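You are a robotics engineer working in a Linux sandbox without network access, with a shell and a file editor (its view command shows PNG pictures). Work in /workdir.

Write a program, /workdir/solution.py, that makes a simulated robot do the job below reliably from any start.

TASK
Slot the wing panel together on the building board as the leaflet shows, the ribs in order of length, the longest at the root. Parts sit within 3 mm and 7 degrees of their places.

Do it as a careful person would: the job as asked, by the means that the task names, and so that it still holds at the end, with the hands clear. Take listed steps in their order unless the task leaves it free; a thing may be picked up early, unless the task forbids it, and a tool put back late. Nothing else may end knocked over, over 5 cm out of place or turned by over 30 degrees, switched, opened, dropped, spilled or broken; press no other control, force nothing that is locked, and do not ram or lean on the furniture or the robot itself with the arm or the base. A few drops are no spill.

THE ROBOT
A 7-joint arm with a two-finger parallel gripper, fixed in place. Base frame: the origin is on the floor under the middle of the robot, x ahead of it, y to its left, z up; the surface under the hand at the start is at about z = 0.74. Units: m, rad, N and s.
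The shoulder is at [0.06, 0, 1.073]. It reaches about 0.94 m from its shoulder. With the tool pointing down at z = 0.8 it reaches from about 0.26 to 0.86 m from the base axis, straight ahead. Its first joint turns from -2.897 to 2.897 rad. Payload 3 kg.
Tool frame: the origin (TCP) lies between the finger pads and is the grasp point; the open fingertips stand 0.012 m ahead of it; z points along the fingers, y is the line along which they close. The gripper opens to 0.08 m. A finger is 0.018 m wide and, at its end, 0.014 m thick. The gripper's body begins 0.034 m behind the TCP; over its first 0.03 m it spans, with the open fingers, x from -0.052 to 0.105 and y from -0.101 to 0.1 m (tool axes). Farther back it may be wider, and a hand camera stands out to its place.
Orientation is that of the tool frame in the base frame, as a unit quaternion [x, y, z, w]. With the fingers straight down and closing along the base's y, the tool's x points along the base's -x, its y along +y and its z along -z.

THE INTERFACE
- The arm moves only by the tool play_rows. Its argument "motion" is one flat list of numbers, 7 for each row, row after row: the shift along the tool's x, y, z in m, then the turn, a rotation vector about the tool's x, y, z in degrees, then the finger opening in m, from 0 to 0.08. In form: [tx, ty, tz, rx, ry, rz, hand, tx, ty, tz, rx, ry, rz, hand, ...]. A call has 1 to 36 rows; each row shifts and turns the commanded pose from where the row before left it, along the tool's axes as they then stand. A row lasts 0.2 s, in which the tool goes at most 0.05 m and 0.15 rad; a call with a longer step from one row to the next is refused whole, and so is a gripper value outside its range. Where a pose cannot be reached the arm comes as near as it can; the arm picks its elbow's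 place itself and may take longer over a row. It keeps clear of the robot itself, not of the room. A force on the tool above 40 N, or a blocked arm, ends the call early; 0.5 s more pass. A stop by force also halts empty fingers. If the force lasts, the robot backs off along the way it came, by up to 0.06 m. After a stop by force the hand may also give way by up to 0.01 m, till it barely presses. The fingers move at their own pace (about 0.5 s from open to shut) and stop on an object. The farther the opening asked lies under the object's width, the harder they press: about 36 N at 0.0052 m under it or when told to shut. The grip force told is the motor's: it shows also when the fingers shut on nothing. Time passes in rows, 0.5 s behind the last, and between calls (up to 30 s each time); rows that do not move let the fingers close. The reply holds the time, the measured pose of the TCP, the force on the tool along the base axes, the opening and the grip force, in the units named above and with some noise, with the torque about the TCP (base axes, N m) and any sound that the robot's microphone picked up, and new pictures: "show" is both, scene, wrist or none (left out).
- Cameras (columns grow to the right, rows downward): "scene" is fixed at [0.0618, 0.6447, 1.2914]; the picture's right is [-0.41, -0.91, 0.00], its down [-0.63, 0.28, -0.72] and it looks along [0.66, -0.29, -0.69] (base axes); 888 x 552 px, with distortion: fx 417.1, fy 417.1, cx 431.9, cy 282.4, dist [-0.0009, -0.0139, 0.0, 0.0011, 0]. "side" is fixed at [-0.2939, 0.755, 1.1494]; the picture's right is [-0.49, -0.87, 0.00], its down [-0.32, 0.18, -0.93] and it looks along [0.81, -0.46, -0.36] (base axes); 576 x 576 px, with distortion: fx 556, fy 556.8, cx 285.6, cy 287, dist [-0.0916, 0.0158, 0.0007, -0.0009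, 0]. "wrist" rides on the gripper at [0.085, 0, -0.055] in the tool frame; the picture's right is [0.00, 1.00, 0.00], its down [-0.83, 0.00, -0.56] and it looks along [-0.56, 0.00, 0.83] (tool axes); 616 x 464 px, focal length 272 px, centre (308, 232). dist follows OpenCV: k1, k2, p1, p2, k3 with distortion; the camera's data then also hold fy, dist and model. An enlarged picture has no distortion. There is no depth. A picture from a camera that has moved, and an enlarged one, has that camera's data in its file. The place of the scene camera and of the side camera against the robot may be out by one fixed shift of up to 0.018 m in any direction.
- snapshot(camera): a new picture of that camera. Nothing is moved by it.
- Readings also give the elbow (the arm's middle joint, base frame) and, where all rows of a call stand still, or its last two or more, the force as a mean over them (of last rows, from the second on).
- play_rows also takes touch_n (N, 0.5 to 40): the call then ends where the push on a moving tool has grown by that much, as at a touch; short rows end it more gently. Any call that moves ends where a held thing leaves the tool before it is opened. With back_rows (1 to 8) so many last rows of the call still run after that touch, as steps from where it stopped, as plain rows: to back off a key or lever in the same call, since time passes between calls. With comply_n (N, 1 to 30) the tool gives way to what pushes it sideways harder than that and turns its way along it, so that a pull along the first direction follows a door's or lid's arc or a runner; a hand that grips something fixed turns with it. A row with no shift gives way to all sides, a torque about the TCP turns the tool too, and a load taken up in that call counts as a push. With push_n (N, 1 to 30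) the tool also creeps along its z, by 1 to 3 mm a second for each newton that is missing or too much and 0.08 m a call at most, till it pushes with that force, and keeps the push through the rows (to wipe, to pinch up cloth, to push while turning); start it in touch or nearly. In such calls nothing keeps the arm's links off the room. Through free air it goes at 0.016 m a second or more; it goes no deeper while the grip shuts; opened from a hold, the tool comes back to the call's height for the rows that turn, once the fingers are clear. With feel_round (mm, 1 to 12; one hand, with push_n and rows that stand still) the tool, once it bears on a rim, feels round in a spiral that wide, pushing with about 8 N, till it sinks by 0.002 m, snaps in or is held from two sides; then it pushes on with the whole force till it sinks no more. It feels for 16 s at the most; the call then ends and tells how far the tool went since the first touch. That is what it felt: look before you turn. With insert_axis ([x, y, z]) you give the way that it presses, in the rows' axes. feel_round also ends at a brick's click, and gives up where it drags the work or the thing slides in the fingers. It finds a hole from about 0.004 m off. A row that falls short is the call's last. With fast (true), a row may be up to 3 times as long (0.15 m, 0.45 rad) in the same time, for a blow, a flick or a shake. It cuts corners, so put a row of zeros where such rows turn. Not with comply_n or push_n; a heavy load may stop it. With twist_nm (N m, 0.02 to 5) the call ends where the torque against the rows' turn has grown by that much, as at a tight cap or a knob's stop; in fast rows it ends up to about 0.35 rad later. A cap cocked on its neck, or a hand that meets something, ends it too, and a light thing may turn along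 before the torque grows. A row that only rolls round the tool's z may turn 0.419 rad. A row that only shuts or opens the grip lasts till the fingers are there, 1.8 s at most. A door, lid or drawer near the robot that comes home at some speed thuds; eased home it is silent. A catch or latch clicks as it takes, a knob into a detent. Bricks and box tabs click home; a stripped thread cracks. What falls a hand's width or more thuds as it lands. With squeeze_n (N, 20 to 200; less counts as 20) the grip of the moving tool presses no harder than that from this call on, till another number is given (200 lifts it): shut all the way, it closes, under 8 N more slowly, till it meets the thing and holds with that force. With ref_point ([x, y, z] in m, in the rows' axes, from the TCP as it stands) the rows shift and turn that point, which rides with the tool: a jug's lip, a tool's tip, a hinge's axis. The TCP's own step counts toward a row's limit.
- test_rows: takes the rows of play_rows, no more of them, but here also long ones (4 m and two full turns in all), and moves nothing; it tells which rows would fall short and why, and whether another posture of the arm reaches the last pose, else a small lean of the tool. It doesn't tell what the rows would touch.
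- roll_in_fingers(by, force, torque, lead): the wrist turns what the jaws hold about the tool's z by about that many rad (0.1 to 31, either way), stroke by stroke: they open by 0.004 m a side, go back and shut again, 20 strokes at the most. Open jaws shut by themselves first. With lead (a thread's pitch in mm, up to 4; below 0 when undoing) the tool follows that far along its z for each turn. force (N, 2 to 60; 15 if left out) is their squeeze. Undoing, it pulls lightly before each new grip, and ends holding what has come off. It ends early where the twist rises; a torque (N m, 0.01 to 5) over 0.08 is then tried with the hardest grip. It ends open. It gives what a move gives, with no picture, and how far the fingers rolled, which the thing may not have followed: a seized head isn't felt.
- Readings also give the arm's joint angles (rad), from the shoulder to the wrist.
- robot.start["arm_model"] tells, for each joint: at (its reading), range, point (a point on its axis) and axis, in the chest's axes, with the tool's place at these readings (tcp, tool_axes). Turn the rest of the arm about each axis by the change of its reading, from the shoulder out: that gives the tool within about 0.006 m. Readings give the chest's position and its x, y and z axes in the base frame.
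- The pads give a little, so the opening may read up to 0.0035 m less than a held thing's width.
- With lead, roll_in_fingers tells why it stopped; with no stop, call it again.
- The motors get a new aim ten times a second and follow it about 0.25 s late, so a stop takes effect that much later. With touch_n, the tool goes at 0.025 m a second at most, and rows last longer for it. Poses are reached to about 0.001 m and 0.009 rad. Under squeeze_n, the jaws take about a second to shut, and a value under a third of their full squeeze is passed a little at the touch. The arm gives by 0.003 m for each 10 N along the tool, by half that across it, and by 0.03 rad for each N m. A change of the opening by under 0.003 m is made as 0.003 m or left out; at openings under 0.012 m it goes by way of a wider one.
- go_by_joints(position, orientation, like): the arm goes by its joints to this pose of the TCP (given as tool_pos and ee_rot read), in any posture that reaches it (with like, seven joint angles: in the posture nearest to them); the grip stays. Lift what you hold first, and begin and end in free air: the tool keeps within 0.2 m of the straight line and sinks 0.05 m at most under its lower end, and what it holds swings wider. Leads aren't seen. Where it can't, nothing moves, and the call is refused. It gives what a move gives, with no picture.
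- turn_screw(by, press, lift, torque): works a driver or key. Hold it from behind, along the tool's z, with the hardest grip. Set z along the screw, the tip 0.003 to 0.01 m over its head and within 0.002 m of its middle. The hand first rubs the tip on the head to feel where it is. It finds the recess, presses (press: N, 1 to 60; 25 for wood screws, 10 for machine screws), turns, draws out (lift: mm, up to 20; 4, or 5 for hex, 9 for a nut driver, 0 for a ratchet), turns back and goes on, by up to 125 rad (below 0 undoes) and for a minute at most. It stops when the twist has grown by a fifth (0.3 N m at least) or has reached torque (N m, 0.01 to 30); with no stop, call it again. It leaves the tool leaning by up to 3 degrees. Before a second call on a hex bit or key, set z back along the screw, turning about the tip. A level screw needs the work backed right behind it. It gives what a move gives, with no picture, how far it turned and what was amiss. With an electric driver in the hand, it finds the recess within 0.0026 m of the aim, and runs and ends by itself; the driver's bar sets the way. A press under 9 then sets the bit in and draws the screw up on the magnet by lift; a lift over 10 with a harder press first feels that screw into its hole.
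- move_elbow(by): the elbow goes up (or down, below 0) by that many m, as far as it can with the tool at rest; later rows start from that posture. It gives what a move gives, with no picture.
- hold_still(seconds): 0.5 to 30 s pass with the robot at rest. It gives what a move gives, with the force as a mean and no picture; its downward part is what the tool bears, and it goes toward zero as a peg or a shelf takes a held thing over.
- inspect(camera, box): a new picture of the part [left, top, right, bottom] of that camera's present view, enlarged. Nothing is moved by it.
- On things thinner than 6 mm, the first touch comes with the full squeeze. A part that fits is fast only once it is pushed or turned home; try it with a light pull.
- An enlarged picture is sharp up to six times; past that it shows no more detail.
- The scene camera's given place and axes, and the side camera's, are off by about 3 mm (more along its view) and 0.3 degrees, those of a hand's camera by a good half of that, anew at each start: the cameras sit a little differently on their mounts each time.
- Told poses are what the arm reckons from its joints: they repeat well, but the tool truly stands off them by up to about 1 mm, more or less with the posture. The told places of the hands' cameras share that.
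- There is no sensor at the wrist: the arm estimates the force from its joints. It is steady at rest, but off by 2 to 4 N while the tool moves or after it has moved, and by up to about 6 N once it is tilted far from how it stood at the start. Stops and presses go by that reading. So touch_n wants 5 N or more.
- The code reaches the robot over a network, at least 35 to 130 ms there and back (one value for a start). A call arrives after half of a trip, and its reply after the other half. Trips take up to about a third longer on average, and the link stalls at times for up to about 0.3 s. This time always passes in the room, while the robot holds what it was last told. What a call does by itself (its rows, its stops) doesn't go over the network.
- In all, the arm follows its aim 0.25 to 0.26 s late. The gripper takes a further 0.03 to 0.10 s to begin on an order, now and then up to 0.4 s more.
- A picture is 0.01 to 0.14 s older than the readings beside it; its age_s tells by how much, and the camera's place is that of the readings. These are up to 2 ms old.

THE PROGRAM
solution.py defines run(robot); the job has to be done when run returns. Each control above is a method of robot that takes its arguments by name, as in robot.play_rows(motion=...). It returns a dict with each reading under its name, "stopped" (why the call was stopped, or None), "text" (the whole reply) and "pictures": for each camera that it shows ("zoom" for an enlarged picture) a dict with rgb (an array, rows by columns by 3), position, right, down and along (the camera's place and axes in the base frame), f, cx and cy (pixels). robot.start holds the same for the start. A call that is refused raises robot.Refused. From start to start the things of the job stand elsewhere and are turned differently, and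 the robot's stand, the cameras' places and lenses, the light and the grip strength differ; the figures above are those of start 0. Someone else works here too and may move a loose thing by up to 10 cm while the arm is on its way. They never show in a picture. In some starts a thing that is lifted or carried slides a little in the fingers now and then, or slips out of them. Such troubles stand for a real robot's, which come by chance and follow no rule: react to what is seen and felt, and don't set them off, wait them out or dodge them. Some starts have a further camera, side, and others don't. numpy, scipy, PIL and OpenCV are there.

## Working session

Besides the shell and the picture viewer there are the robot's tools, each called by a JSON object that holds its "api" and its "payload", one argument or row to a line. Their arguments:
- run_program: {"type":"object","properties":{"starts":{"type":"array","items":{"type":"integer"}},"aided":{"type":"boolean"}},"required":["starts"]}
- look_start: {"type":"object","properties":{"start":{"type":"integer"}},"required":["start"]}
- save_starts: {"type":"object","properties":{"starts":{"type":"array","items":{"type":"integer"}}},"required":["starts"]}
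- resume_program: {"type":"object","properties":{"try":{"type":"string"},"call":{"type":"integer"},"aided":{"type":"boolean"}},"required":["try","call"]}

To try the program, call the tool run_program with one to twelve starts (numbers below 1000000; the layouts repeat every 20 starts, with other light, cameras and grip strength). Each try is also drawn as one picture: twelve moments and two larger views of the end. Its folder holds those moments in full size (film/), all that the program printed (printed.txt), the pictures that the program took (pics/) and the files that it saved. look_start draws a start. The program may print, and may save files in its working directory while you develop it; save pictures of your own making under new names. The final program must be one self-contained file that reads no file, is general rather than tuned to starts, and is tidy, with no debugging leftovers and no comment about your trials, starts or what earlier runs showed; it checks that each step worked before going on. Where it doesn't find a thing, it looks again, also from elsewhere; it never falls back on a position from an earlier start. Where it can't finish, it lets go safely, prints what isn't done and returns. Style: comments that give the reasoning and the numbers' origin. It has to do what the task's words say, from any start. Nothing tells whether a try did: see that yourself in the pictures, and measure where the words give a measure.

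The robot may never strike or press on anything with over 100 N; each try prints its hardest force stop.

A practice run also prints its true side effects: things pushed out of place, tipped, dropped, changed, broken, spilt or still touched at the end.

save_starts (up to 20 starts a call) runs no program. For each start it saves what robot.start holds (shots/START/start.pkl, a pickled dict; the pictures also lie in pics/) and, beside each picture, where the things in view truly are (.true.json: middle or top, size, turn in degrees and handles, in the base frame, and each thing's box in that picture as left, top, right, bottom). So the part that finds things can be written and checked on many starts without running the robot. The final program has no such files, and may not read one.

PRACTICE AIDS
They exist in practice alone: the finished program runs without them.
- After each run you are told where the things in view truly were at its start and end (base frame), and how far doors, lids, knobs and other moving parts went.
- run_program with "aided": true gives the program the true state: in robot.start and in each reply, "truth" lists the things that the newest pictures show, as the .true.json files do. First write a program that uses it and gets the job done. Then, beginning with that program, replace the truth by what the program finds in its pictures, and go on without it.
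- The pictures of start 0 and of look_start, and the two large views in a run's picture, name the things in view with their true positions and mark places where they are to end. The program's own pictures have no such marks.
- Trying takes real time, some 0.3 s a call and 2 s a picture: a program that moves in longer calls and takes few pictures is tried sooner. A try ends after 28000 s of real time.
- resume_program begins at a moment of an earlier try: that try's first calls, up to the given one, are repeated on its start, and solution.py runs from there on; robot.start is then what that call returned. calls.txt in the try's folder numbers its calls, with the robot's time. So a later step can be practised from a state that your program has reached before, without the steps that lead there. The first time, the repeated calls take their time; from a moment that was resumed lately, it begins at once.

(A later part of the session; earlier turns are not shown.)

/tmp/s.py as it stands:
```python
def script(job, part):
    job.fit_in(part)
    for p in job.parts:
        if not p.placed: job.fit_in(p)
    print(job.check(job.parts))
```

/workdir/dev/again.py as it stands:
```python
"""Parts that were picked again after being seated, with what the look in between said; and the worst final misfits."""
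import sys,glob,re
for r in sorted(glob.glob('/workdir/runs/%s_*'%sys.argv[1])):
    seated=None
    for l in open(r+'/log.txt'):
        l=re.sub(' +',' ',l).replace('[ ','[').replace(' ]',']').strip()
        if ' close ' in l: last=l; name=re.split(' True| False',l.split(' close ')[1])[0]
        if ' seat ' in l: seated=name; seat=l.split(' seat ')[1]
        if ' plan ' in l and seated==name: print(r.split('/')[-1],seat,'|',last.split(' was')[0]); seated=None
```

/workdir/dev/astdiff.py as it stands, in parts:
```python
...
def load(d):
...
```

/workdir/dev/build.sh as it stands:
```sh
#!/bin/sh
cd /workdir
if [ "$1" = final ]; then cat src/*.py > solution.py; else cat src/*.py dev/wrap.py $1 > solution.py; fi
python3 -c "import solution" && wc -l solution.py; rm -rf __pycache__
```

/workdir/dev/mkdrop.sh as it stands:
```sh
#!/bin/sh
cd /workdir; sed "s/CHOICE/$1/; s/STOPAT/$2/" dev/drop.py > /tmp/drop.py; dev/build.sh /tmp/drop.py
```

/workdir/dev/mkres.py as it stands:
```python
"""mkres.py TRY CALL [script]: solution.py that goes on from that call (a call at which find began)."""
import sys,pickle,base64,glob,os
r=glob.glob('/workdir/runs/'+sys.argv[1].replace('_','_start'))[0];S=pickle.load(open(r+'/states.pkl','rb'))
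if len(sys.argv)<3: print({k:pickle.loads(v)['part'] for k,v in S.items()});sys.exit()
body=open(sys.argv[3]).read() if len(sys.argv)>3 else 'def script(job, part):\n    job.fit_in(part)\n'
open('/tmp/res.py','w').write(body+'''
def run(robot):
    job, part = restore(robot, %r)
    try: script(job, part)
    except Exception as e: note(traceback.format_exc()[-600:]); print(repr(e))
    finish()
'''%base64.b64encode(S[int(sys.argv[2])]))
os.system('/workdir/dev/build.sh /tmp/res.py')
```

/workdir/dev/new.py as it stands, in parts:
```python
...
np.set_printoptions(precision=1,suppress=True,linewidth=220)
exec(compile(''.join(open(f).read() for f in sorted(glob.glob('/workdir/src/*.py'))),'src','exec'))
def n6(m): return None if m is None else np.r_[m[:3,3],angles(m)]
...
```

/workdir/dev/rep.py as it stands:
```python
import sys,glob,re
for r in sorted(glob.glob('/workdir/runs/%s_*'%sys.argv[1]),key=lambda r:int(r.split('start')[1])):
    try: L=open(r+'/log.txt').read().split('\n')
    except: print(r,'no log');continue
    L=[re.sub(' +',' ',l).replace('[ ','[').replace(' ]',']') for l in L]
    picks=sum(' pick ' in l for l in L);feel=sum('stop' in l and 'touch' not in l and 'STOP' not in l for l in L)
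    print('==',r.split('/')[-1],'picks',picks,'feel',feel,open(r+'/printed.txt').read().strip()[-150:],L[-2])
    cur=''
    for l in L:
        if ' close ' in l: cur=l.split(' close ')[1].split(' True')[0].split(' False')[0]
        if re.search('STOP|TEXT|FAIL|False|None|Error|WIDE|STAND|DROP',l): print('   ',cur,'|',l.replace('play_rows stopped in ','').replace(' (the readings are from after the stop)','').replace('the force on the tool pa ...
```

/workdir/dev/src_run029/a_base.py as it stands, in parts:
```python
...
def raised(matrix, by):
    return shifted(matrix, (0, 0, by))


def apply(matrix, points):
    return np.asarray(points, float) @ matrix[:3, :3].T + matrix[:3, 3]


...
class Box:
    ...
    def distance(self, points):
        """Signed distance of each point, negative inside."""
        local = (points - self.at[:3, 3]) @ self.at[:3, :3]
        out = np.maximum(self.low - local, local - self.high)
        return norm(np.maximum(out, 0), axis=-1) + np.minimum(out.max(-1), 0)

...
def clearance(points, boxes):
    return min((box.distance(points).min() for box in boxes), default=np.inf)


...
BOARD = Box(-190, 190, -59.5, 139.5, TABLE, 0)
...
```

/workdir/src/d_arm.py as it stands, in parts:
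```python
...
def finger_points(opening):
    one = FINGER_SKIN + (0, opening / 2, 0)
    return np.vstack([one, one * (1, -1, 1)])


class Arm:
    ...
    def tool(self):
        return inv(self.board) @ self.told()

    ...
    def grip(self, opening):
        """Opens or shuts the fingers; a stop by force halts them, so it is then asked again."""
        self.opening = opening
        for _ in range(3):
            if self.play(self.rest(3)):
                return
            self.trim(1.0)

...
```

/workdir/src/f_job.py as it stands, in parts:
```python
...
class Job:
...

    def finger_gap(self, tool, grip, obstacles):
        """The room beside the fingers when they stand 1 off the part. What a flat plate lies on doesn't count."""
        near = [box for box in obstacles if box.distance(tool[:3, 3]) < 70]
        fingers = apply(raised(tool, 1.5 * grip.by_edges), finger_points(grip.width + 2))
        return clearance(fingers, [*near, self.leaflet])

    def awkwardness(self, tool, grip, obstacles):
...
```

{"api": "resume_program", "payload": {
  "try": "030_start64",
  "call": 91
}}

```text
start 64: the program ran to its end; ended at 784 s after 228 calls; force stops 2, the hardest at 40 N; side effects: none; picture: runs/031_start64/film.png
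truly, at the start (base frame, m): main spar middle [0.277, 0.667, 0.749], turned 48.0 degrees; low spar middle [0.299, 0.644, 0.755], turned 47.0 degrees; trailing edge middle [0.374, 0.529, 0.752], turned 45.0 degrees; leading edge middle [0.372, 0.577, 0.753], turned 47.0 degrees; carbon spar middle [0.342, 0.61, 0.751], turned 45.0 degrees; wing rib middle [0.719, 0.111, 0.759], turned 45.0 degrees; wing rib middle [0.826, 0.247, 0.759], turned 45.0 degrees; wing rib middle [0.668, 0.146, 0.759], turned 47.0 degrees; wing rib middle [0.85, 0.213, 0.759], turned 45.0 degrees; wing rib middle [0.738, 0.073, 0.759], turned 45.0 degrees; wing rib middle [0.679, 0.127, 0.759], turned 45.0 degrees; wing rib middle [0.786, 0.263, 0.759], turned 45.0 degrees; wing servo middle [0.55, 0.518, 0.755], turned 37.0 degrees; wing servo middle [0.636, 0.399, 0.755], turned -19.0 degrees
truly, at the end (base frame, m): main spar middle [0.277, 0.667, 0.749], turned 48.0 degrees; low spar middle [0.299, 0.644, 0.755], turned 47.0 degrees; trailing edge middle [0.556, 0.393, 0.754], turned 127.0 degrees; leading edge middle [0.375, 0.574, 0.753], turned 55.0 degrees; carbon spar middle [0.342, 0.61, 0.751], turned 45.0 degrees; wing rib middle [0.719, 0.111, 0.759], turned 45.0 degrees; wing rib middle [0.826, 0.247, 0.759], turned 45.0 degrees; wing rib middle [0.668, 0.146, 0.759], turned 47.0 degrees; wing rib middle [0.85, 0.213, 0.759], turned 45.0 degrees; wing rib middle [0.738, 0.073, 0.759], turned 45.0 degrees; wing rib middle [0.679, 0.127, 0.759], turned 45.0 degrees; wing rib middle [0.786, 0.263, 0.759], turned 45.0 degrees; wing servo middle [0.401, 0.24, 0.755], turned 45.0 degrees; wing servo middle [0.627, 0.464, 0.755], turned -45.0 degrees; wing leaflet middle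 [0.738, 0.619, 0.873], turned -48.0 degrees
```

```bash
cd /workdir && cut -c1-220 runs/031_start64/log.txt; cat runs/031_start64/printed.txt
```

```text
 291.1 c10 close trailing edge True 123 [-230.2   63.5   -1.6  102.8   -1.5   31. ] 123 109 107 was [-230.2   63.4   -1.7  102.8   -1.4   31.2] t0.8
 291.1 c10 WIDE trailing edge [-221.9   65.2] 55 123 t12.1
 291.1 c10   plan [-25.    0.   12.5   0.   -0.    0. ] 16.0 [  0.   98.8   0.  172.   -0.    0. ] t0.0
 296.3 c13    stop play_rows stopped in row 6: touch [-221.9   39.8   20.6] [0.1 0.  2.3] w24.1
 298.7 c14    stop play_rows stopped in row 3: touch [-222.    39.8   20.5] [2.5 0.6 2.6] w24.1
 300.0 c14   PICKFAIL [-230.    63.9   -2.8  102.8   -1.8   30.2] w24.1 [-3.8 -0.8 13.3]
 314.5 c21 close trailing edge True 123 [-230.2   63.5   -1.7  102.7   -1.4   30.9] 123 110 104 was [-230.    63.9   -2.8  102.8   -1.8   30.2] t0.8
 314.5 c21   plan [-50.    0.   12.5   0.   -0.    0. ] 16.0 [  0.   98.8   0.  172.   -0.    0. ] t0.0
 319.6 c24    stop play_rows stopped in row 5: touch [-215.2   15.4   20.3] [ 1.8 -1.1  0.9] w26.5
 322.2 c25    stop play_rows stopped in row 3: touch [-215.7   15.5   20.3] [ 3.4 -0.1 -1. ] w26.5
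 323.5 c25   PICKFAIL [-229.9   64.    -2.9  102.8   -1.8   30.2] w26.5 [-3.1 -0.8 14.1]
 337.4 c32 close leading edge True 80 [-252.9   98.4    1.2   99.3   -1.3   -0.6] 80 79 78 was [-259.8   97.6   -2.    91.7    0.    -0.5] t4.8
 351.4 c37 close trailing edge True 120 [-230.4   63.4   -1.8  102.7   -1.4   30.5] 120 107 103 was [-229.9   64.    -2.9  102.8   -1.8   30.2] t0.7
 351.4 c37   plan None t0.2
 351.4 c37   plan [-140.     0.    12.5    0.    -0.     0. ] 16.0 [   0. -120.  -10.  180.   -0.    0.] t0.2
 357.0 c40    STOP play_rows stopped in row 6: the force on the tool passed its limit at 40 N (the readings are from after the stop) [-196.   -71.1   12.5] [ 3.  -1.6 -0.4] w23.5
 359.5 c41    stop play_rows stopped in row 2: touch [-196.1  -71.    12.1] [ 4.9 -0.4 -2. ] w23.3
 360.6 c41   PICKFAIL [-230.    64.3   -3.4  102.7   -1.4   29.8] w23.3 [-3.   0.1  8.1]
 363.5 c43 STAND park trailing edge True
 375.6 c48 close trailing edge True 121 [-230.1   63.6   -1.8  102.7   -1.4   30.8] 121 104 104 was [-230.    64.3   -3.4  102.7   -1.4   29.8] t0.8
 375.6 c48   plan None t0.2
 375.6 c48   plan [-141.7    0.    13.6    0.    -8.     0. ] 16.0 [   0. -120.  -10.  180.   -0.    0.] t0.2
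 380.9 c51    stop play_rows stopped in row 6: touch [-195.6  -72.9   11. ] [ 2.4  0.  -1.5] w21.4
 383.6 c52    stop play_rows stopped in row 2: touch [-195.6  -72.9   10.9] [ 3.4 -0.2 -1.5] w21.4
 384.8 c52   PICKFAIL [-230.    64.7   -2.7  102.8   -1.8   30. ] w21.4 [-3.6 -0.7  6.3]
 387.6 c54 STAND park trailing edge True
 399.8 c59 close trailing edge True 121 [-230.    63.3   -1.8  102.7   -1.5   30.7] 121 108 106 was [-230.    64.7   -2.7  102.8   -1.8   30. ] t0.9
 411.5 c64 close servo 1 True 118 [ 52.9 158.4  -9.7 116.1   0.1   0.1] 118 was [ 53.2 158.2  -9.9 115.4   0.6  -0.2] t0.7
 411.5 c64   plan [-0.  0. 25.  0. -0.  0.] 13 [  0. 200. -10.  90.  -0.   0.] t0.0
 420.2 c68   pick [ 52.6 159.  -10.4 116.8   0.1   0.1] w12.6 [ 0.6  0.2 -0.2]
 432.4 c76 STAND park servo 1 True
 445.2 c82 close servo 1 True 117 [  0.4 198.9  -9.3  90.4   0.2  -0.1] 117 was [  0.1 200.1 -10.4  90.   -0.2  -0.2] t0.7
 456.2 c87 close trailing edge True 122 [-230.1   63.5   -1.5  102.7   -1.4   30.6] 122 103 100 was [-230.    63.3   -1.8  102.7   -1.5   30.7] t0.8
 456.2 c87   plan None t0.2
 456.2 c87   plan [-140.     0.    12.5    0.    -0.     0. ] 16.0 [   0. -120.  -10.  180.   -0.    0.] t0.2
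 461.6 c90    STOP play_rows stopped in row 6: the force on the tool passed its limit at 40 N (the readings are from after the stop) [-196.3  -72.2   12.2] [3.9 0.2 0. ] w23.1
 464.0 c91    stop play_rows stopped in row 2: touch [-196.2  -72.2   12.1] [ 2.8 -1.   0.5] w23.1
 465.2 c91   PICKFAIL [-230.    64.1   -3.1  102.7   -1.4   29.8] w23.1 [-3.2 -0.9  7.7]
 468.1 c93 STAND park trailing edge True
 480.6 c98 close trailing edge True 123 [-230.    63.5   -1.9  102.7   -1.4   30.7] 123 103 101 was [-230.    64.1   -3.1  102.7   -1.4   29.8] t0.8
 480.6 c98   plan None t0.2
 480.6 c98   plan [-140.     0.    12.5    0.    -0.     0. ] 16.0 [   0. -120.  -10.  180.   -0.    0.] t0.2
 486.3 c101    stop play_rows stopped in row 6: touch [-196.5  -71.7   11.9] [4.  0.3 0.5] w23.1
 488.9 c102    stop play_rows stopped in row 2: touch [-196.4  -71.7   12. ] [ 1.1 -1.3 -1.3] w23.1
 490.2 c102   PICKFAIL [-229.7   64.2   -3.4  102.7   -1.4   29.9] w23.1 [-3.6 -0.6  8.1]
 504.8 c109 close leading edge True 113 [-255.2   98.1   -2.4  100.3    0.1   -0.7] 113 98 96 was [-252.9   98.4    1.2   99.3   -1.3   -0.6] t0.8
 504.8 c109 STAND park trailing edge True
 515.0 c114 close trailing edge True 121 [-230.1   63.6   -1.8  102.7   -1.4   30.6] 121 105 104 was [-229.7   64.2   -3.4  102.7   -1.4   29.9] t0.8
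 515.0 c114   plan None t0.2
 515.0 c114   plan [-140.     0.    12.5    0.    -0.     0. ] 16.0 [   0. -120.  -10.  180.   -0.    0.] t0.2
 520.7 c117    stop play_rows stopped in row 6: touch [-196.9  -72.3   12.1] [ 3.1 -0.6  0.5] w23.1
 523.3 c118    stop play_rows stopped in row 2: touch [-197.   -72.4   12. ] [ 3.4 -1.6 -1. ] w23.1
 524.4 c118   PICKFAIL [-230.    64.2   -3.5  102.7   -1.4   29.9] w23.1 [-3.9 -1.1  8.1]
 527.3 c120 STAND park trailing edge True
 539.0 c125 close trailing edge True 122 [-230.    63.4   -2.   102.7   -1.4   30.9] 122 103 103 was [-230.    64.2   -3.5  102.7   -1.4   29.9] t0.8
 539.0 c125   plan None t0.2
 539.0 c125   plan [-140.     0.    12.5    0.    -0.     0. ] 16.0 [   0. -120.  -10.  180.   -0.    0.] t0.2
 544.5 c128    stop play_rows stopped in row 6: touch [-196.4  -71.1   11.9] [ 1.7 -0.9  0. ] w23.1
 547.2 c129    stop play_rows stopped in row 2: touch [-196.4  -71.2   12. ] [3.1 0.9 1. ] w23.1
 548.4 c129   PICKFAIL [-230.1   64.1   -3.4  102.7   -1.3   30.1] w23.1 [-3.2  0.1  7.9]
 551.3 c131 STAND park trailing edge True
 563.0 c136 close trailing edge True 120 [-230.1   63.7   -1.8  102.7   -1.4   30.7] 120 105 103 was [-230.1   64.1   -3.4  102.7   -1.3   30.1] t0.8
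 574.7 c141 close servo 2 True 119 [-91.8 182.   -9.6 171.5   0.1  -0.6] 119 was [-91.6 181.7  -9.4 171.2   1.6  -0.3] t0.7
 574.7 c141   plan [-0.  0. 25.  0. -0.  0.] 13 [   0. -120.  -10.  180.   -0.    0.] t0.0
 583.2 c145   pick [-92.3 182.2  -9.8 171.4   0.1  -0.4] w12.2 [ 0.1  0.3 -0.1]
 590.7 c150    stop play_rows stopped in row 5: touch [  -0.6 -119.6   15.4] [ 4.8 -1.7 -0.8] w12.2
 596.8 c153 STAND park servo 2 True
 609.6 c159 close servo 2 True 119 [  -1.  -119.6   -9.4  179.8   -0.1   -0.5] 119 was [  -0.7 -119.6   -9.5  179.7   -0.    -0.1] t0.7
 623.1 c165 close trailing edge True 121 [-230.4   63.5   -1.9  102.7   -1.4   30.7] 121 105 105 was [-230.1   63.7   -1.8  102.7   -1.4   30.7] t0.8
 623.1 c165   plan None t0.2
 623.1 c165   plan None t0.2
 623.1 c165 STAND park trailing edge False
 634.9 c171 close leading edge True 115 [-255.1   98.3   -2.3  100.2    0.1   -0.9] 115 101 99 was [-255.2   98.1   -2.4  100.3    0.1   -0.7] t0.8
 634.9 c171   plan None t0.2
 634.9 c171 STAND park leading edge False
 644.9 c176 close carbon spar True 110 [-304.5  100.1   -2.2   90.     0.1   -3.5] 110 94 93 was [-304.7  100.2   -2.1   90.     0.1   -2.2] t0.7
 644.9 c176   plan None t0.2
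 644.9 c176 STAND park carbon spar False
 659.6 c181   shove [-254.1  232.3    0.8] [-247.5  203.1    0.8]
 659.6 c181 STAND draw_out trailing edge True
 690.8 c191 close trailing edge True 112 [-223.5   39.9   -2.7  102.8   -1.3   25.6] 112 100 94 was [-224.    39.9   -2.8  102.8   -1.3   27.8] t0.8
 690.8 c191 WIDE trailing edge [-222.8   39.5] 55 112 t10.9
 690.8 c191   plan None t0.2
 690.8 c191   plan None t0.2
 690.8 c191 STAND park trailing edge False
 701.4 c196 close leading edge True 116 [-255.4   98.2   -2.2  100.3    0.1   -0.8] 116 102 97 was [-255.1   98.3   -2.3  100.2    0.1   -0.9] t0.7
 701.4 c196   plan None t0.2
 701.4 c196 STAND park leading edge False
 716.6 c201   shove [-252.6  207.5    0.1] [-246.   178.3    0.1]
 716.6 c201 STAND draw_out trailing edge True
 748.2 c210 close trailing edge True 127 [-216.7   16.6   -5.7  101.3    0.    34.8] 127 111 108 was [-216.8   16.8   -5.6  101.3    0.1   35.2] t0.7
 748.2 c210 WIDE trailing edge [-216.3   15.9] 55 127 t12.1
 748.2 c210   plan [-100.     0.    12.5    0.    -0.     0. ] 16.0 [  0.   98.8   0.  172.   -0.    0. ] t0.1
 757.4 c214   pick [-216.7   18.    -7.7  101.4    0.1   34.5] w16.4 [-4.7 -1.   1.9]
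 766.8 c219   seat [-0.1  0.2 -0.3] [ 0.9 -2.7  2.8]
 783.6 c228 close trailing edge True 122 [  1.   98.7  -0.  171.9  -0.1  -1.3] 122 109 108 was [ -0.1  98.7  -0.8 172.2   0.3   0. ] t0.8
 783.6 c228 END cpu 62
```

View /workdir/runs/031_start64/film.png

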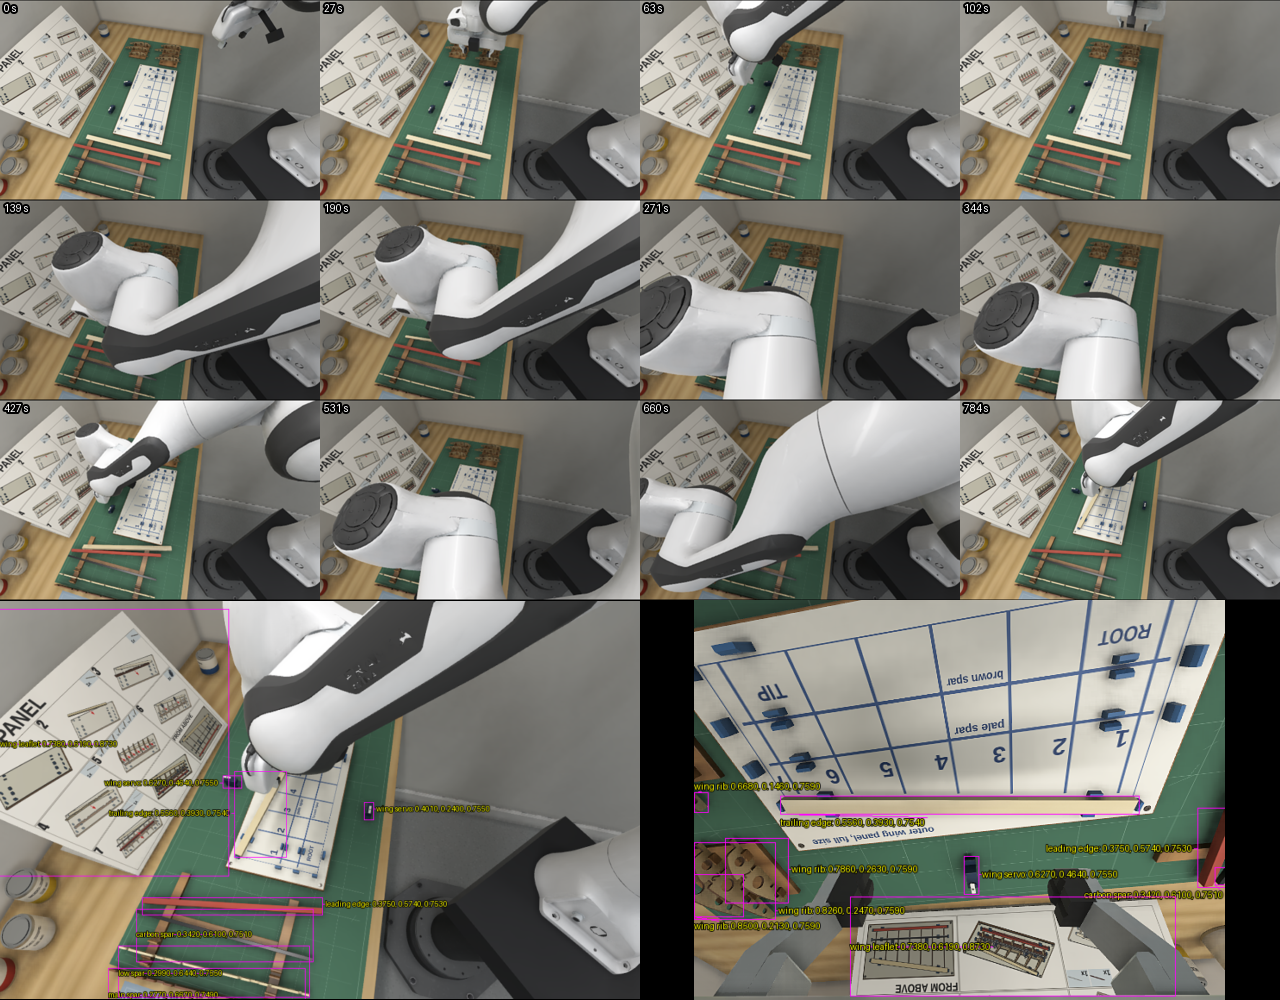

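```bash
cd /workdir && ls src && cat dev/ed.py && python3 - <<'E'
from dev.ed import sub
import glob
f=[g for g in glob.glob('src/*.py') if 'def finger_gap' in open(g).read()][0]
print(f)
s=open(f).read()
old='''        """The room beside the fingers when they stand 1 off the part. What a flat plate lies on doesn't count."""
        near = [box for box in obstacles if box.distance(tool[:3, 3]) < 70]
        fingers = apply(raised(tool, 1.5 * grip.by_edges), finger_points(grip.width + 2))
        return clearance(fingers, [*near, self.leaflet])
'''
new='''        """The room beside the fingers when they stand 1 off the part. What a flat plate lies on doesn't count, and
        the board counts only where they reach down beside it."""
        near = [box for box in obstacles if box.distance(tool[:3, 3]) < 70]
        fingers = apply(raised(tool, 1.5 * grip.by_edges), finger_points(grip.width + 2))
        if fingers[:, 2].min() < -2:
            near.append(BOARD)
        return clearance(fingers, [*near, self.leaflet])
'''
assert old in s
open(f,'w').write(s.replace(old,new))
E
python3 dev/mkres.py 030_72 532
```

```text
a_base.py
b_view.py
c_shape.py
d_arm.py
e_parts.py
f_job.py
def sub(f,a,b):
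    f={'a':'a_base','b':'b_view','c':'c_shape','d':'d_arm','e':'e_parts','f':'f_job'}.get(f,f)
    f=f if '/' in f else '/workdir/src/%s.py'%f
    s=open(f).read();assert s.count(a)==1,(f,s.count(a),a);open(f,'w').write(s.replace(a,b))
src/f_job.py
1790 solution.py
```

{"api": "resume_program", "payload": {
  "try": "030_start72",
  "call": 532
}}

```text
start 72: the program ran to its end; ended at 1259 s after 24 calls; force stops 0; side effects: none; picture: runs/032_start72/film.png
truly, at the start (base frame, m): main spar middle [0.523, 0.457, 0.757], turned 0.0 degrees; low spar middle [0.526, 0.42, 0.755], turned -2.0 degrees; trailing edge middle [0.523, 0.314, 0.752], turned 0.0 degrees; leading edge middle [0.526, 0.347, 0.753], turned -1.0 degrees; carbon spar middle [0.523, 0.39, 0.751], turned 0.0 degrees; wing rib middle [0.437, -0.23, 0.759], turned 0.0 degrees; wing rib middle [0.609, -0.21, 0.759], turned 0.0 degrees; wing rib middle [0.43, -0.15, 0.759], turned 0.0 degrees; wing rib middle [0.602, -0.25, 0.759], turned 0.0 degrees; wing rib middle [0.423, -0.27, 0.759], turned 0.0 degrees; wing rib middle [0.42, -0.19, 0.759], turned 0.0 degrees; wing rib middle [0.591, -0.17, 0.759], turned 0.0 degrees; wing servo middle [0.593, 0.099, 0.755], turned -100.0 degrees; wing servo middle [0.611, 0.006, 0.755], turned -93.0 degrees
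truly, at the end (base frame, m): main spar middle [0.423, 0.086, 0.759], turned -90.0 degrees; low spar middle [0.459, 0.086, 0.757], turned 90.0 degrees; trailing edge middle [0.522, 0.086, 0.754], turned 82.0 degrees; leading edge middle [0.526, 0.347, 0.753], turned -1.0 degrees; carbon spar middle [0.523, 0.39, 0.751], turned 0.0 degrees; wing rib middle [0.458, 0.236, 0.763], turned 0.0 degrees; wing rib middle [0.454, 0.186, 0.763], turned 0.0 degrees; wing rib middle [0.451, 0.136, 0.763], turned 0.0 degrees; wing rib middle [0.447, 0.086, 0.763], turned 0.0 degrees; wing rib middle [0.444, 0.036, 0.763], turned 1.0 degrees; wing rib middle [0.44, -0.015, 0.763], turned 0.0 degrees; wing rib middle [0.437, -0.064, 0.763], turned 0.0 degrees; wing servo middle [0.442, 0.161, 0.766], turned -90.0 degrees; wing servo middle [0.441, 0.01, 0.766], turned -90.0 degrees; wing leaflet middle [0.818, 0.084, 0.873], turned -91.0 degrees
```

```bash
cd /workdir && cut -c1-220 runs/032_start72/log.txt; cat runs/032_start72/printed.txt; python3 - <<'E'
import json,numpy as np
L=json.load(open('/workdir/runs/032_start72/log.json'))
for l in L: print(l['tag'],np.round(np.array(l['tool'])[:3,3]),np.round(l['q'],2))
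E
```

```text
1226.0 c6 close servo 2 True 114 [  -0.  -120.    -9.2   90.2    0.1    0.1] 114 was [   0.9 -118.9  -11.    90.1   -0.5   -0. ] t0.6
1226.0 c6   plan [ 3.1  0.  26.9  0.  15.   0. ] 13 [75. 18.  1. 90. -0.  0.] t0.0
1235.7 c11   pick [  -0.1 -120.4   -9.3   91.     0.1    0.1] w12.2 [0.3 0.1 0.5]
1243.3 c16   seat [-0.3  0.2 -0.3] [-0.2 -0.5  5. ]
1259.0 c24 close servo 2 True 116 [75.1 18.   1.3 90.1 -0.3 -0.4] 116 58 51 was [74.9 18.3  0.7 89.9 -0.2 -0.4] t0.6
1259.0 c24 END cpu 2
look_closely:servo 2 [ 337.  -38. 1004.] [ 0.04 -0.84 -0.2   2.96 -0.18  1.01 -1.84]
look_closely:servo 2 [ 271.  141. 1041.] [ 0.34 -1.03  0.24  2.95  0.22  1.21  1.43]
pick:servo 2 [305.  85. 808.] [ 0.32 -0.03  0.    2.98  0.18  0.46  0.14]
look_closely:servo 2 [441. -30. 894.] [ 0.2  -0.15 -0.29  2.78 -0.09  0.5  -1.58]
look_closely:servo 2 [441.  53. 894.] [-0.02 -0.14  0.17  2.77  0.05  0.51  1.67]
```

```bash
cd /workdir && dev/build.sh
```

```text
1782 solution.py
```

{"api": "run_program", "payload": {
  "starts": [92,82,86,84,89,75]
}}

```text
start 92: the program ran to its end; ended at 818 s after 402 calls; force stops 0; side effects: none; picture: runs/033_start92/film.png
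truly, at the start (base frame, m): main spar middle [0.523, 0.457, 0.757], turned 0.0 degrees; low spar middle [0.526, 0.42, 0.755], turned -2.0 degrees; trailing edge middle [0.523, 0.314, 0.752], turned 0.0 degrees; leading edge middle [0.526, 0.347, 0.753], turned -1.0 degrees; carbon spar middle [0.523, 0.39, 0.751], turned 0.0 degrees; wing rib middle [0.437, -0.23, 0.759], turned 0.0 degrees; wing rib middle [0.609, -0.21, 0.759], turned 0.0 degrees; wing rib middle [0.43, -0.15, 0.759], turned 0.0 degrees; wing rib middle [0.602, -0.25, 0.759], turned 0.0 degrees; wing rib middle [0.423, -0.27, 0.759], turned 0.0 degrees; wing rib middle [0.42, -0.19, 0.759], turned 0.0 degrees; wing rib middle [0.591, -0.17, 0.759], turned 0.0 degrees; wing servo middle [0.593, 0.099, 0.755], turned -100.0 degrees; wing servo middle [0.611, 0.006, 0.755], turned -93.0 degrees; wing leaflet middle [0.818, 0.084, 0.873], turned -91.0 degrees
truly, at the end (base frame, m): main spar middle [0.423, 0.086, 0.759], turned 90.0 degrees; low spar middle [0.459, 0.086, 0.757], turned 90.0 degrees; trailing edge middle [0.522, 0.086, 0.754], turned 82.0 degrees; leading edge middle [0.386, 0.086, 0.759], turned 90.0 degrees; carbon spar middle [0.423, 0.085, 0.774], turned 90.0 degrees; wing rib middle [0.457, 0.235, 0.763], turned 0.0 degrees; wing rib middle [0.454, 0.186, 0.763], turned 1.0 degrees; wing rib middle [0.451, 0.136, 0.763], turned 0.0 degrees; wing rib middle [0.447, 0.086, 0.763], turned 0.0 degrees; wing rib middle [0.444, 0.036, 0.763], turned 1.0 degrees; wing rib middle [0.44, -0.014, 0.763], turned -1.0 degrees; wing rib middle [0.437, -0.064, 0.763], turned 0.0 degrees; wing servo middle [0.441, 0.16, 0.766], turned -90.0 degrees; wing servo middle [0.441, 0.011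, 0.766], turned -90.0 degrees; wing leaflet middle [0.818, 0.084, 0.873], turned -91.0 degrees

start 82: the program ran to its end; ended at 814 s after 395 calls; force stops 0; side effects: none; picture: runs/033_start82/film.png
truly, at the start (base frame, m): main spar middle [0.219, 0.671, 0.754], turned 46.0 degrees; low spar middle [0.249, 0.637, 0.755], turned 50.0 degrees; trailing edge middle [0.331, 0.552, 0.752], turned 47.0 degrees; leading edge middle [0.296, 0.585, 0.753], turned 45.0 degrees; carbon spar middle [0.271, 0.61, 0.751], turned 45.0 degrees; wing rib middle [0.649, 0.111, 0.759], turned 45.0 degrees; wing rib middle [0.756, 0.247, 0.759], turned 45.0 degrees; wing rib middle [0.594, 0.154, 0.759], turned 41.0 degrees; wing rib middle [0.779, 0.213, 0.759], turned 45.0 degrees; wing rib middle [0.667, 0.073, 0.759], turned 45.0 degrees; wing rib middle [0.608, 0.127, 0.759], turned 45.0 degrees; wing rib middle [0.715, 0.263, 0.759], turned 45.0 degrees; wing servo middle [0.468, 0.524, 0.755], turned -118.0 degrees; wing servo middle [0.895, 0.225, 0.755], turned 73.0 degrees; white propeller middle [-0.019, 0.596, 0.747], turned -45.0 degrees; orange propeller middle [0.013, 0.629, 0.747], turned -45.0 degrees
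truly, at the end (base frame, m): main spar middle [0.416, 0.323, 0.759], turned 135.0 degrees; low spar middle [0.441, 0.349, 0.757], turned 135.0 degrees; trailing edge middle [0.485, 0.394, 0.754], turned 127.0 degrees; leading edge middle [0.389, 0.298, 0.759], turned 135.0 degrees; carbon spar middle [0.416, 0.324, 0.774], turned 135.0 degrees; wing rib middle [0.334, 0.454, 0.763], turned 45.0 degrees; wing rib middle [0.367, 0.416, 0.763], turned 45.0 degrees; wing rib middle [0.4, 0.378, 0.763], turned 45.0 degrees; wing rib middle [0.433, 0.341, 0.763], turned 45.0 degrees; wing rib middle [0.466, 0.303, 0.763], turned 47.0 degrees; wing rib middle [0.499, 0.265, 0.763], turned 45.0 degrees; wing rib middle [0.532, 0.227, 0.763], turned 45.0 degrees; wing servo middle [0.482, 0.284, 0.766], turned -44.0 degrees; wing servo middle [0.376, 0.389, 0.766], turned -45.0 degrees; wing leaflet middle [0.717, 0.56, 0.873], turned -47.0 degrees

start 86: the program ran to its end; ended at 789 s after 383 calls; force stops 0; side effects: none; picture: runs/033_start86/film.png
truly, at the start (base frame, m): main spar middle [0.259, 0.622, 0.757], turned 45.0 degrees; low spar middle [0.282, 0.599, 0.755], turned 45.0 degrees; trailing edge middle [0.36, 0.521, 0.752], turned 45.0 degrees; leading edge middle [0.332, 0.549, 0.753], turned 45.0 degrees; carbon spar middle [0.306, 0.575, 0.751], turned 45.0 degrees; wing rib middle [0.684, 0.076, 0.759], turned 45.0 degrees; wing rib middle [0.791, 0.211, 0.759], turned 45.0 degrees; wing rib middle [0.622, 0.127, 0.759], turned 45.0 degrees; wing rib middle [0.814, 0.178, 0.759], turned 45.0 degrees; wing rib middle [0.702, 0.038, 0.759], turned 45.0 degrees; wing rib middle [0.643, 0.092, 0.759], turned 45.0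 degrees; wing rib middle [0.75, 0.227, 0.759], turned 45.0 degrees; wing servo middle [0.491, 0.551, 0.755], turned 163.0 degrees; wing servo middle [0.899, 0.178, 0.755], turned 10.0 degrees
truly, at the end (base frame, m): main spar middle [0.451, 0.289, 0.759], turned 135.0 degrees; low spar middle [0.476, 0.314, 0.757], turned 135.0 degrees; trailing edge middle [0.521, 0.359, 0.754], turned 127.0 degrees; leading edge middle [0.425, 0.263, 0.759], turned 135.0 degrees; carbon spar middle [0.451, 0.288, 0.774], turned 135.0 degrees; wing rib middle [0.369, 0.419, 0.763], turned 45.0 degrees; wing rib middle [0.402, 0.381, 0.763], turned 45.0 degrees; wing rib middle [0.434, 0.343, 0.763], turned 45.0 degrees; wing rib middle [0.468, 0.305, 0.763], turned 45.0 degrees; wing rib middle [0.5, 0.268, 0.763], turned 45.0 degrees; wing rib middle [0.533, 0.23, 0.763], turned 45.0 degrees; wing rib middle [0.566, 0.192, 0.763], turned 45.0 degrees; wing servo middle [0.516, 0.249, 0.766], turned -45.0 degrees; wing servo middle [0.41, 0.354, 0.766], turned -45.0 degrees; wing leaflet middle [0.791, 0.493, 0.873], turned -45.0 degrees

start 84: the program ran to its end; ended at 823 s after 383 calls; force stops 0; side effects: none; picture: runs/033_start84/film.png
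truly, at the start (base frame, m): main spar middle [0.277, 0.667, 0.749], turned 48.0 degrees; low spar middle [0.299, 0.644, 0.755], turned 47.0 degrees; trailing edge middle [0.374, 0.529, 0.752], turned 45.0 degrees; leading edge middle [0.372, 0.577, 0.753], turned 47.0 degrees; carbon spar middle [0.342, 0.61, 0.751], turned 45.0 degrees; wing rib middle [0.719, 0.111, 0.759], turned 45.0 degrees; wing rib middle [0.826, 0.247, 0.759], turned 45.0 degrees; wing rib middle [0.668, 0.146, 0.759], turned 47.0 degrees; wing rib middle [0.85, 0.213, 0.759], turned 45.0 degrees; wing rib middle [0.738, 0.073, 0.759], turned 45.0 degrees; wing rib middle [0.679, 0.127, 0.759], turned 45.0 degrees; wing rib middle [0.786, 0.263, 0.759], turned 45.0 degrees; wing servo middle [0.55, 0.518, 0.755], turned 37.0 degrees; wing servo middle [0.636, 0.399, 0.755], turned -19.0 degrees
truly, at the end (base frame, m): main spar middle [0.487, 0.324, 0.759], turned 135.0 degrees; low spar middle [0.512, 0.349, 0.757], turned 135.0 degrees; trailing edge middle [0.556, 0.394, 0.754], turned 127.0 degrees; leading edge middle [0.46, 0.297, 0.759], turned 135.0 degrees; carbon spar middle [0.486, 0.324, 0.774], turned 135.0 degrees; wing rib middle [0.405, 0.454, 0.763], turned 45.0 degrees; wing rib middle [0.438, 0.416, 0.763], turned 45.0 degrees; wing rib middle [0.47, 0.379, 0.763], turned 45.0 degrees; wing rib middle [0.503, 0.341, 0.763], turned 45.0 degrees; wing rib middle [0.536, 0.302, 0.763], turned 45.0 degrees; wing rib middle [0.569, 0.265, 0.763], turned 44.0 degrees; wing rib middle [0.602, 0.227, 0.763], turned 45.0 degrees; wing servo middle [0.553, 0.283, 0.766], turned -45.0 degrees; wing servo middle [0.446, 0.389, 0.766], turned -45.0 degrees; wing leaflet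 middle [0.738, 0.619, 0.873], turned -48.0 degrees

start 89: the program ran to its end; ended at 764 s after 363 calls; force stops 0; side effects: none; picture: runs/033_start89/film.png
truly, at the start (base frame, m): main spar middle [0.246, 0.629, 0.749], turned 46.0 degrees; low spar middle [0.259, 0.572, 0.755], turned 49.0 degrees; trailing edge middle [0.355, 0.518, 0.752], turned 44.0 degrees; leading edge middle [0.332, 0.549, 0.753], turned 45.0 degrees; carbon spar middle [0.306, 0.575, 0.751], turned 45.0 degrees; wing rib middle [0.684, 0.076, 0.759], turned 45.0 degrees; wing rib middle [0.791, 0.211, 0.759], turned 45.0 degrees; wing rib middle [0.622, 0.127, 0.759], turned 45.0 degrees; wing rib middle [0.814, 0.178, 0.759], turned 45.0 degrees; wing rib middle [0.702, 0.038, 0.759], turned 45.0 degrees; wing rib middle [0.643, 0.092, 0.759], turned 45.0 degrees; wing rib middle [0.75, 0.227, 0.759], turned 45.0 degrees; wing servo middle [0.517, 0.509, 0.755], turned -72.0 degrees; wing servo middle [0.57, 0.418, 0.755], turned -163.0 degrees; orange propeller middle [0.049, 0.593, 0.747], turned -45.0 degrees; orange propeller middle [0.081, 0.626, 0.747], turned -45.0 degrees
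truly, at the end (base frame, m): main spar middle [0.451, 0.289, 0.759], turned 135.0 degrees; low spar middle [0.476, 0.315, 0.757], turned 135.0 degrees; trailing edge middle [0.521, 0.359, 0.754], turned 127.0 degrees; leading edge middle [0.425, 0.263, 0.759], turned 135.0 degrees; carbon spar middle [0.451, 0.289, 0.774], turned 135.0 degrees; wing rib middle [0.369, 0.419, 0.763], turned 45.0 degrees; wing rib middle [0.402, 0.381, 0.763], turned 45.0 degrees; wing rib middle [0.435, 0.344, 0.763], turned 45.0 degrees; wing rib middle [0.468, 0.306, 0.763], turned 45.0 degrees; wing rib middle [0.501, 0.268, 0.763], turned 45.0 degrees; wing rib middle [0.534, 0.23, 0.763], turned 45.0 degrees; wing rib middle [0.567, 0.193, 0.763], turned 45.0 degrees; wing servo middle [0.411, 0.355, 0.766], turned -45.0 degrees; wing servo middle [0.516, 0.249, 0.766], turned -45.0 degrees; wing leaflet middle [0.705, 0.566, 0.873], turned -46.0 degrees

start 75: the program ran to its end; ended at 759 s after 371 calls; force stops 0; side effects: none; picture: runs/033_start75/film.png
truly, at the start (base frame, m): main spar middle [0.188, 0.693, 0.757], turned 45.0 degrees; low spar middle [0.211, 0.67, 0.755], turned 45.0 degrees; trailing edge middle [0.281, 0.59, 0.752], turned 45.0 degrees; leading edge middle [0.261, 0.62, 0.753], turned 45.0 degrees; carbon spar middle [0.232, 0.639, 0.751], turned 43.0 degrees; wing rib middle [0.613, 0.147, 0.759], turned 45.0 degrees; wing rib middle [0.72, 0.282, 0.759], turned 45.0 degrees; wing rib middle [0.549, 0.178, 0.759], turned 49.0 degrees; wing rib middle [0.744, 0.249, 0.759], turned 45.0 degrees; wing rib middle [0.632, 0.108, 0.759], turned 45.0 degrees; wing rib middle [0.573, 0.162, 0.759], turned 45.0 degrees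; wing rib middle [0.68, 0.298, 0.759], turned 45.0 degrees; wing servo middle [0.514, 0.521, 0.755], turned 172.0 degrees; wing servo middle [0.645, 0.069, 0.755], turned 124.0 degrees
truly, at the end (base frame, m): main spar middle [0.38, 0.36, 0.759], turned 135.0 degrees; low spar middle [0.406, 0.385, 0.757], turned 135.0 degrees; trailing edge middle [0.45, 0.429, 0.754], turned 127.0 degrees; leading edge middle [0.354, 0.334, 0.759], turned 135.0 degrees; carbon spar middle [0.38, 0.36, 0.774], turned 135.0 degrees; wing rib middle [0.298, 0.49, 0.763], turned 45.0 degrees; wing rib middle [0.331, 0.452, 0.763], turned 45.0 degrees; wing rib middle [0.364, 0.414, 0.763], turned 45.0 degrees; wing rib middle [0.397, 0.377, 0.763], turned 45.0 degrees; wing rib middle [0.43, 0.339, 0.763], turned 46.0 degrees; wing rib middle [0.463, 0.301, 0.763], turned 44.0 degrees; wing rib middle [0.496, 0.263, 0.763], turned 45.0 degrees; wing servo middle [0.446, 0.32, 0.766], turned -45.0 degrees; wing servo middle [0.34, 0.425, 0.766], turned -45.0 degrees; wing leaflet middle [0.67, 0.582, 0.873], turned -49.0 degrees
```

```bash
cd /workdir; python3 dev/rep.py 033 | cut -c1-220; python3 dev/again.py 033 | cut -c1-220
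```

```text
== 033_start75 picks 14 feel 0   758.5 c371 END cpu 66
    trailing edge |  128.5 c56 STOP row 16: the held thing left the tool [0.4 98.8 52.9] [-1.3 0.2 -2.2] w0.0
    trailing edge |  163.9 c68 WIDE trailing edge [0.4 98.8] 55 114 t9.3
== 033_start82 picks 15 feel 2   813.9 c395 END cpu 61
    servo 1 |  564.4 c277 plan None t0.1
    servo 1 |  589.8 c289 STAND park servo 1 True
== 033_start84 picks 15 feel 0   822.4 c383 END cpu 72
    pale spar |  232.9 c103 STOP row 16: the held thing left the tool [0.6 35.8 55.2] [-0.8 0.4 -1.1] w0.0
    pale spar |  272.7 c115 WIDE pale spar [0.3 35.8] 55 97 t12.9
== 033_start86 picks 15 feel 0   789.2 c383 END cpu 58
    servo 1 |  563.7 c269 plan None t0.1
    servo 1 |  586.4 c281 STAND park servo 1 True
== 033_start89 picks 14 feel 0   764.1 c363 END cpu 58
== 033_start92 picks 15 feel 1   818.2 c402 END cpu 77
    brown spar |  170.5 c84 STOP row 16: the held thing left the tool [0.7 0. 55.5] [-1.2 -1.5 0.1] w0.0
    brown spar |  207.3 c96 WIDE brown spar [1. 0.1] 55 83 t11.8
```

```bash
cd /workdir && grep -h "left the tool" runs/0[12]*/log.txt runs/033*/log.txt /dev/null -H | cut -c1-200 | grep -v "^runs/030\|^runs/028" | head -40; grep -n -B4 -A8 "left the tool" runs/033_start75/log.txt | cut -c1-200; sed -n 50,60p runs/033_start75/calls.txt | cut -c1-250; cat runs/033_start75/printed.txt
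```

```text
runs/012_start27/log.txt: 164.4 c77    STOP play_rows stopped in row 15: the held thing left the tool [-1.9 -0.3 71. ] [-0.4 -1.1 -0.5] w0.0
runs/012_start28/log.txt: 681.4 c326    STOP play_rows stopped in row 8: the held thing left the tool [-175.6   45.8   71.8] [1.4 2.  0.1] w0.0
runs/012_start32/log.txt: 654.6 c317    STOP play_rows stopped in row 3: the held thing left the tool [ 77.6 143.3  72.3] [ 0.2 -0.1 -1. ] w0.0
runs/012_start34/log.txt: 103.8 c52    STOP play_rows stopped in row 16: the held thing left the tool [24.1 95.1 51.4] [-3.  -0.2 -0.1] w0.0
runs/014_start39/log.txt: 541.4 c261    STOP play_rows stopped in row 4: the held thing left the tool [ 25.7 164.5  72.3] [ 1.9  1.6 -0.7] w0.0
runs/020_start28/log.txt: 178.2 c11    STOP play_rows stopped in row 2: the held thing left the tool [-372.    99.7   34.1] [ 1.1  2.4 -0.1] w0.0
runs/022_start28/log.txt:1152.6 c335    STOP play_rows stopped in row 30: the held thing left the tool [ 68.9 -54.1  49.8] [1.2 2.3 0. ] w0.0
runs/025_start7/log.txt:1121.4 c496    STOP play_rows stopped in row 17: the held thing left the tool [-110.2  -86.4   72. ] [-0.4 -0.5  0.2] w0.0
runs/026_start2/log.txt: 621.5 c277    STOP play_rows stopped in row 12: the held thing left the tool [ 62.8 -93.1  72.5] [2.3 1.2 1.4] w0.0
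runs/026_start2/log.txt:1734.1 c771    STOP play_rows stopped in row 1: the held thing left the tool [ -56.3 -119.3   35. ] [3.  1.  0.6] w0.0
runs/026_start7/log.txt:1126.5 c453    STOP play_rows stopped in row 5: the held thing left the tool [ 75.2 151.6  71.4] [1.  0.3 0.6] w0.0
runs/027_start43/log.txt: 364.8 c172    STOP play_rows stopped in row 3: the held thing left the tool [191.   -5.   71.9] [ 0.6 -0.4 -0.1] w0.0
runs/027_start43/log.txt: 769.9 c377    STOP play_rows stopped in row 5: the held thing left the tool [-239.1   59.6   71.9] [ 1.7  2.2 -1.5] w0.0
runs/027_start49/log.txt: 616.6 c290    STOP play_rows stopped in row 1: the held thing left the tool [-109.   201.7   44.1] [ 0.8 -0.2  1.4] w0.0
runs/033_start75/log.txt: 128.5 c56    STOP play_rows stopped in row 16: the held thing left the tool [ 0.4 98.8 52.9] [-1.3  0.2 -2.2] w0.0
runs/033_start84/log.txt: 232.9 c103    STOP play_rows stopped in row 16: the held thing left the tool [ 0.6 35.8 55.2] [-0.8  0.4 -1.1] w0.0
runs/033_start92/log.txt: 170.5 c84    STOP play_rows stopped in row 16: the held thing left the tool [ 0.7  0.  55.5] [-1.2 -1.5  0.1] w0.0
18-      carbon spar [-303.3   93.2   -1.6   88.5    0.1    2.8] ['103']
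19- 119.1 c50 close trailing edge True 126 [-232.7   92.9   -2.4   90.1    0.1    0.1] 126 115 109 was [-233.4   92.8   -1.9   90.1    0.1   -0.2] t0.6
20- 119.1 c50   plan [-0.   0.  12.5  0.  -0.   0. ] 16.0 [  0.   98.8   0.  172.   -0.    0. ] t0.0
21- 127.2 c54   pick [-233.    92.8   -2.1   90.1    0.2    0.1] w15.2 [-0.2 -0.1  0.1]
22: 128.5 c56    STOP play_rows stopped in row 16: the held thing left the tool [ 0.4 98.8 52.9] [-1.3  0.2 -2.2] w0.0
23- 163.9 c68 close trailing edge True 114 [  0.7  98.8  -0.  172.   -0.   -0.7] 114 101 101 was [  0.7  98.6  -0.6 172.   -0.    1.7] t0.6
24- 163.9 c68 WIDE trailing edge [ 0.4 98.8] 55 114 t9.3
25- 174.1 c73 close brown spar True 95 [-372.2   99.9   -2.4   90.     0.1    0.7] 95 76 73 was [-372.4   99.7   -1.5   90.    -0.     0.4] t0.9
26- 174.1 c73   plan [-0.  0. 17.  0. -0.  0.] 3 [  0.   0.   0. 180.  -0.   0.] t0.0
27- 183.5 c78   pick [-372.    99.9   -2.1   90.     0.1    0.4] w2.7 [ 0.4 -0.1  0.6]
28- 192.8 c83   seat [0.  0.4 0. ] [-1.4 -1.1  2.3]
29- 207.6 c91 close brown spar True 100 [   0.2    0.1   -0.1 -180.    -0.1    0.6] 100 79 77 was [   0.     0.5    0.  -179.8   -0.1   -0.2] t0.9
30- 218.7 c96 close pale spar True 112 [-339.1   99.9   -2.4   90.    -0.     1. ] 112 90 87 was [-339.5   99.7   -1.6   90.     0.1    0.4] t0.9
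50 119.2 s inspect
51 123.7 s play_rows
52 123.7 s snapshot
53 125.9 s play_rows
54 127.2 s play_rows
55 128.5 s play_rows
56 132.3 s play_rows
57 133.6 s play_rows
58 134.8 s play_rows
59 139.0 s play_rows
60 139.0 s inspect
```

```bash
cd /workdir && rm -rf dev/src_run033 && cp -r src dev/src_run033 && dev/mkdrop.sh "n < 1 and rng.random() < 0.3" "none"
```

```text
1816 solution.py
```

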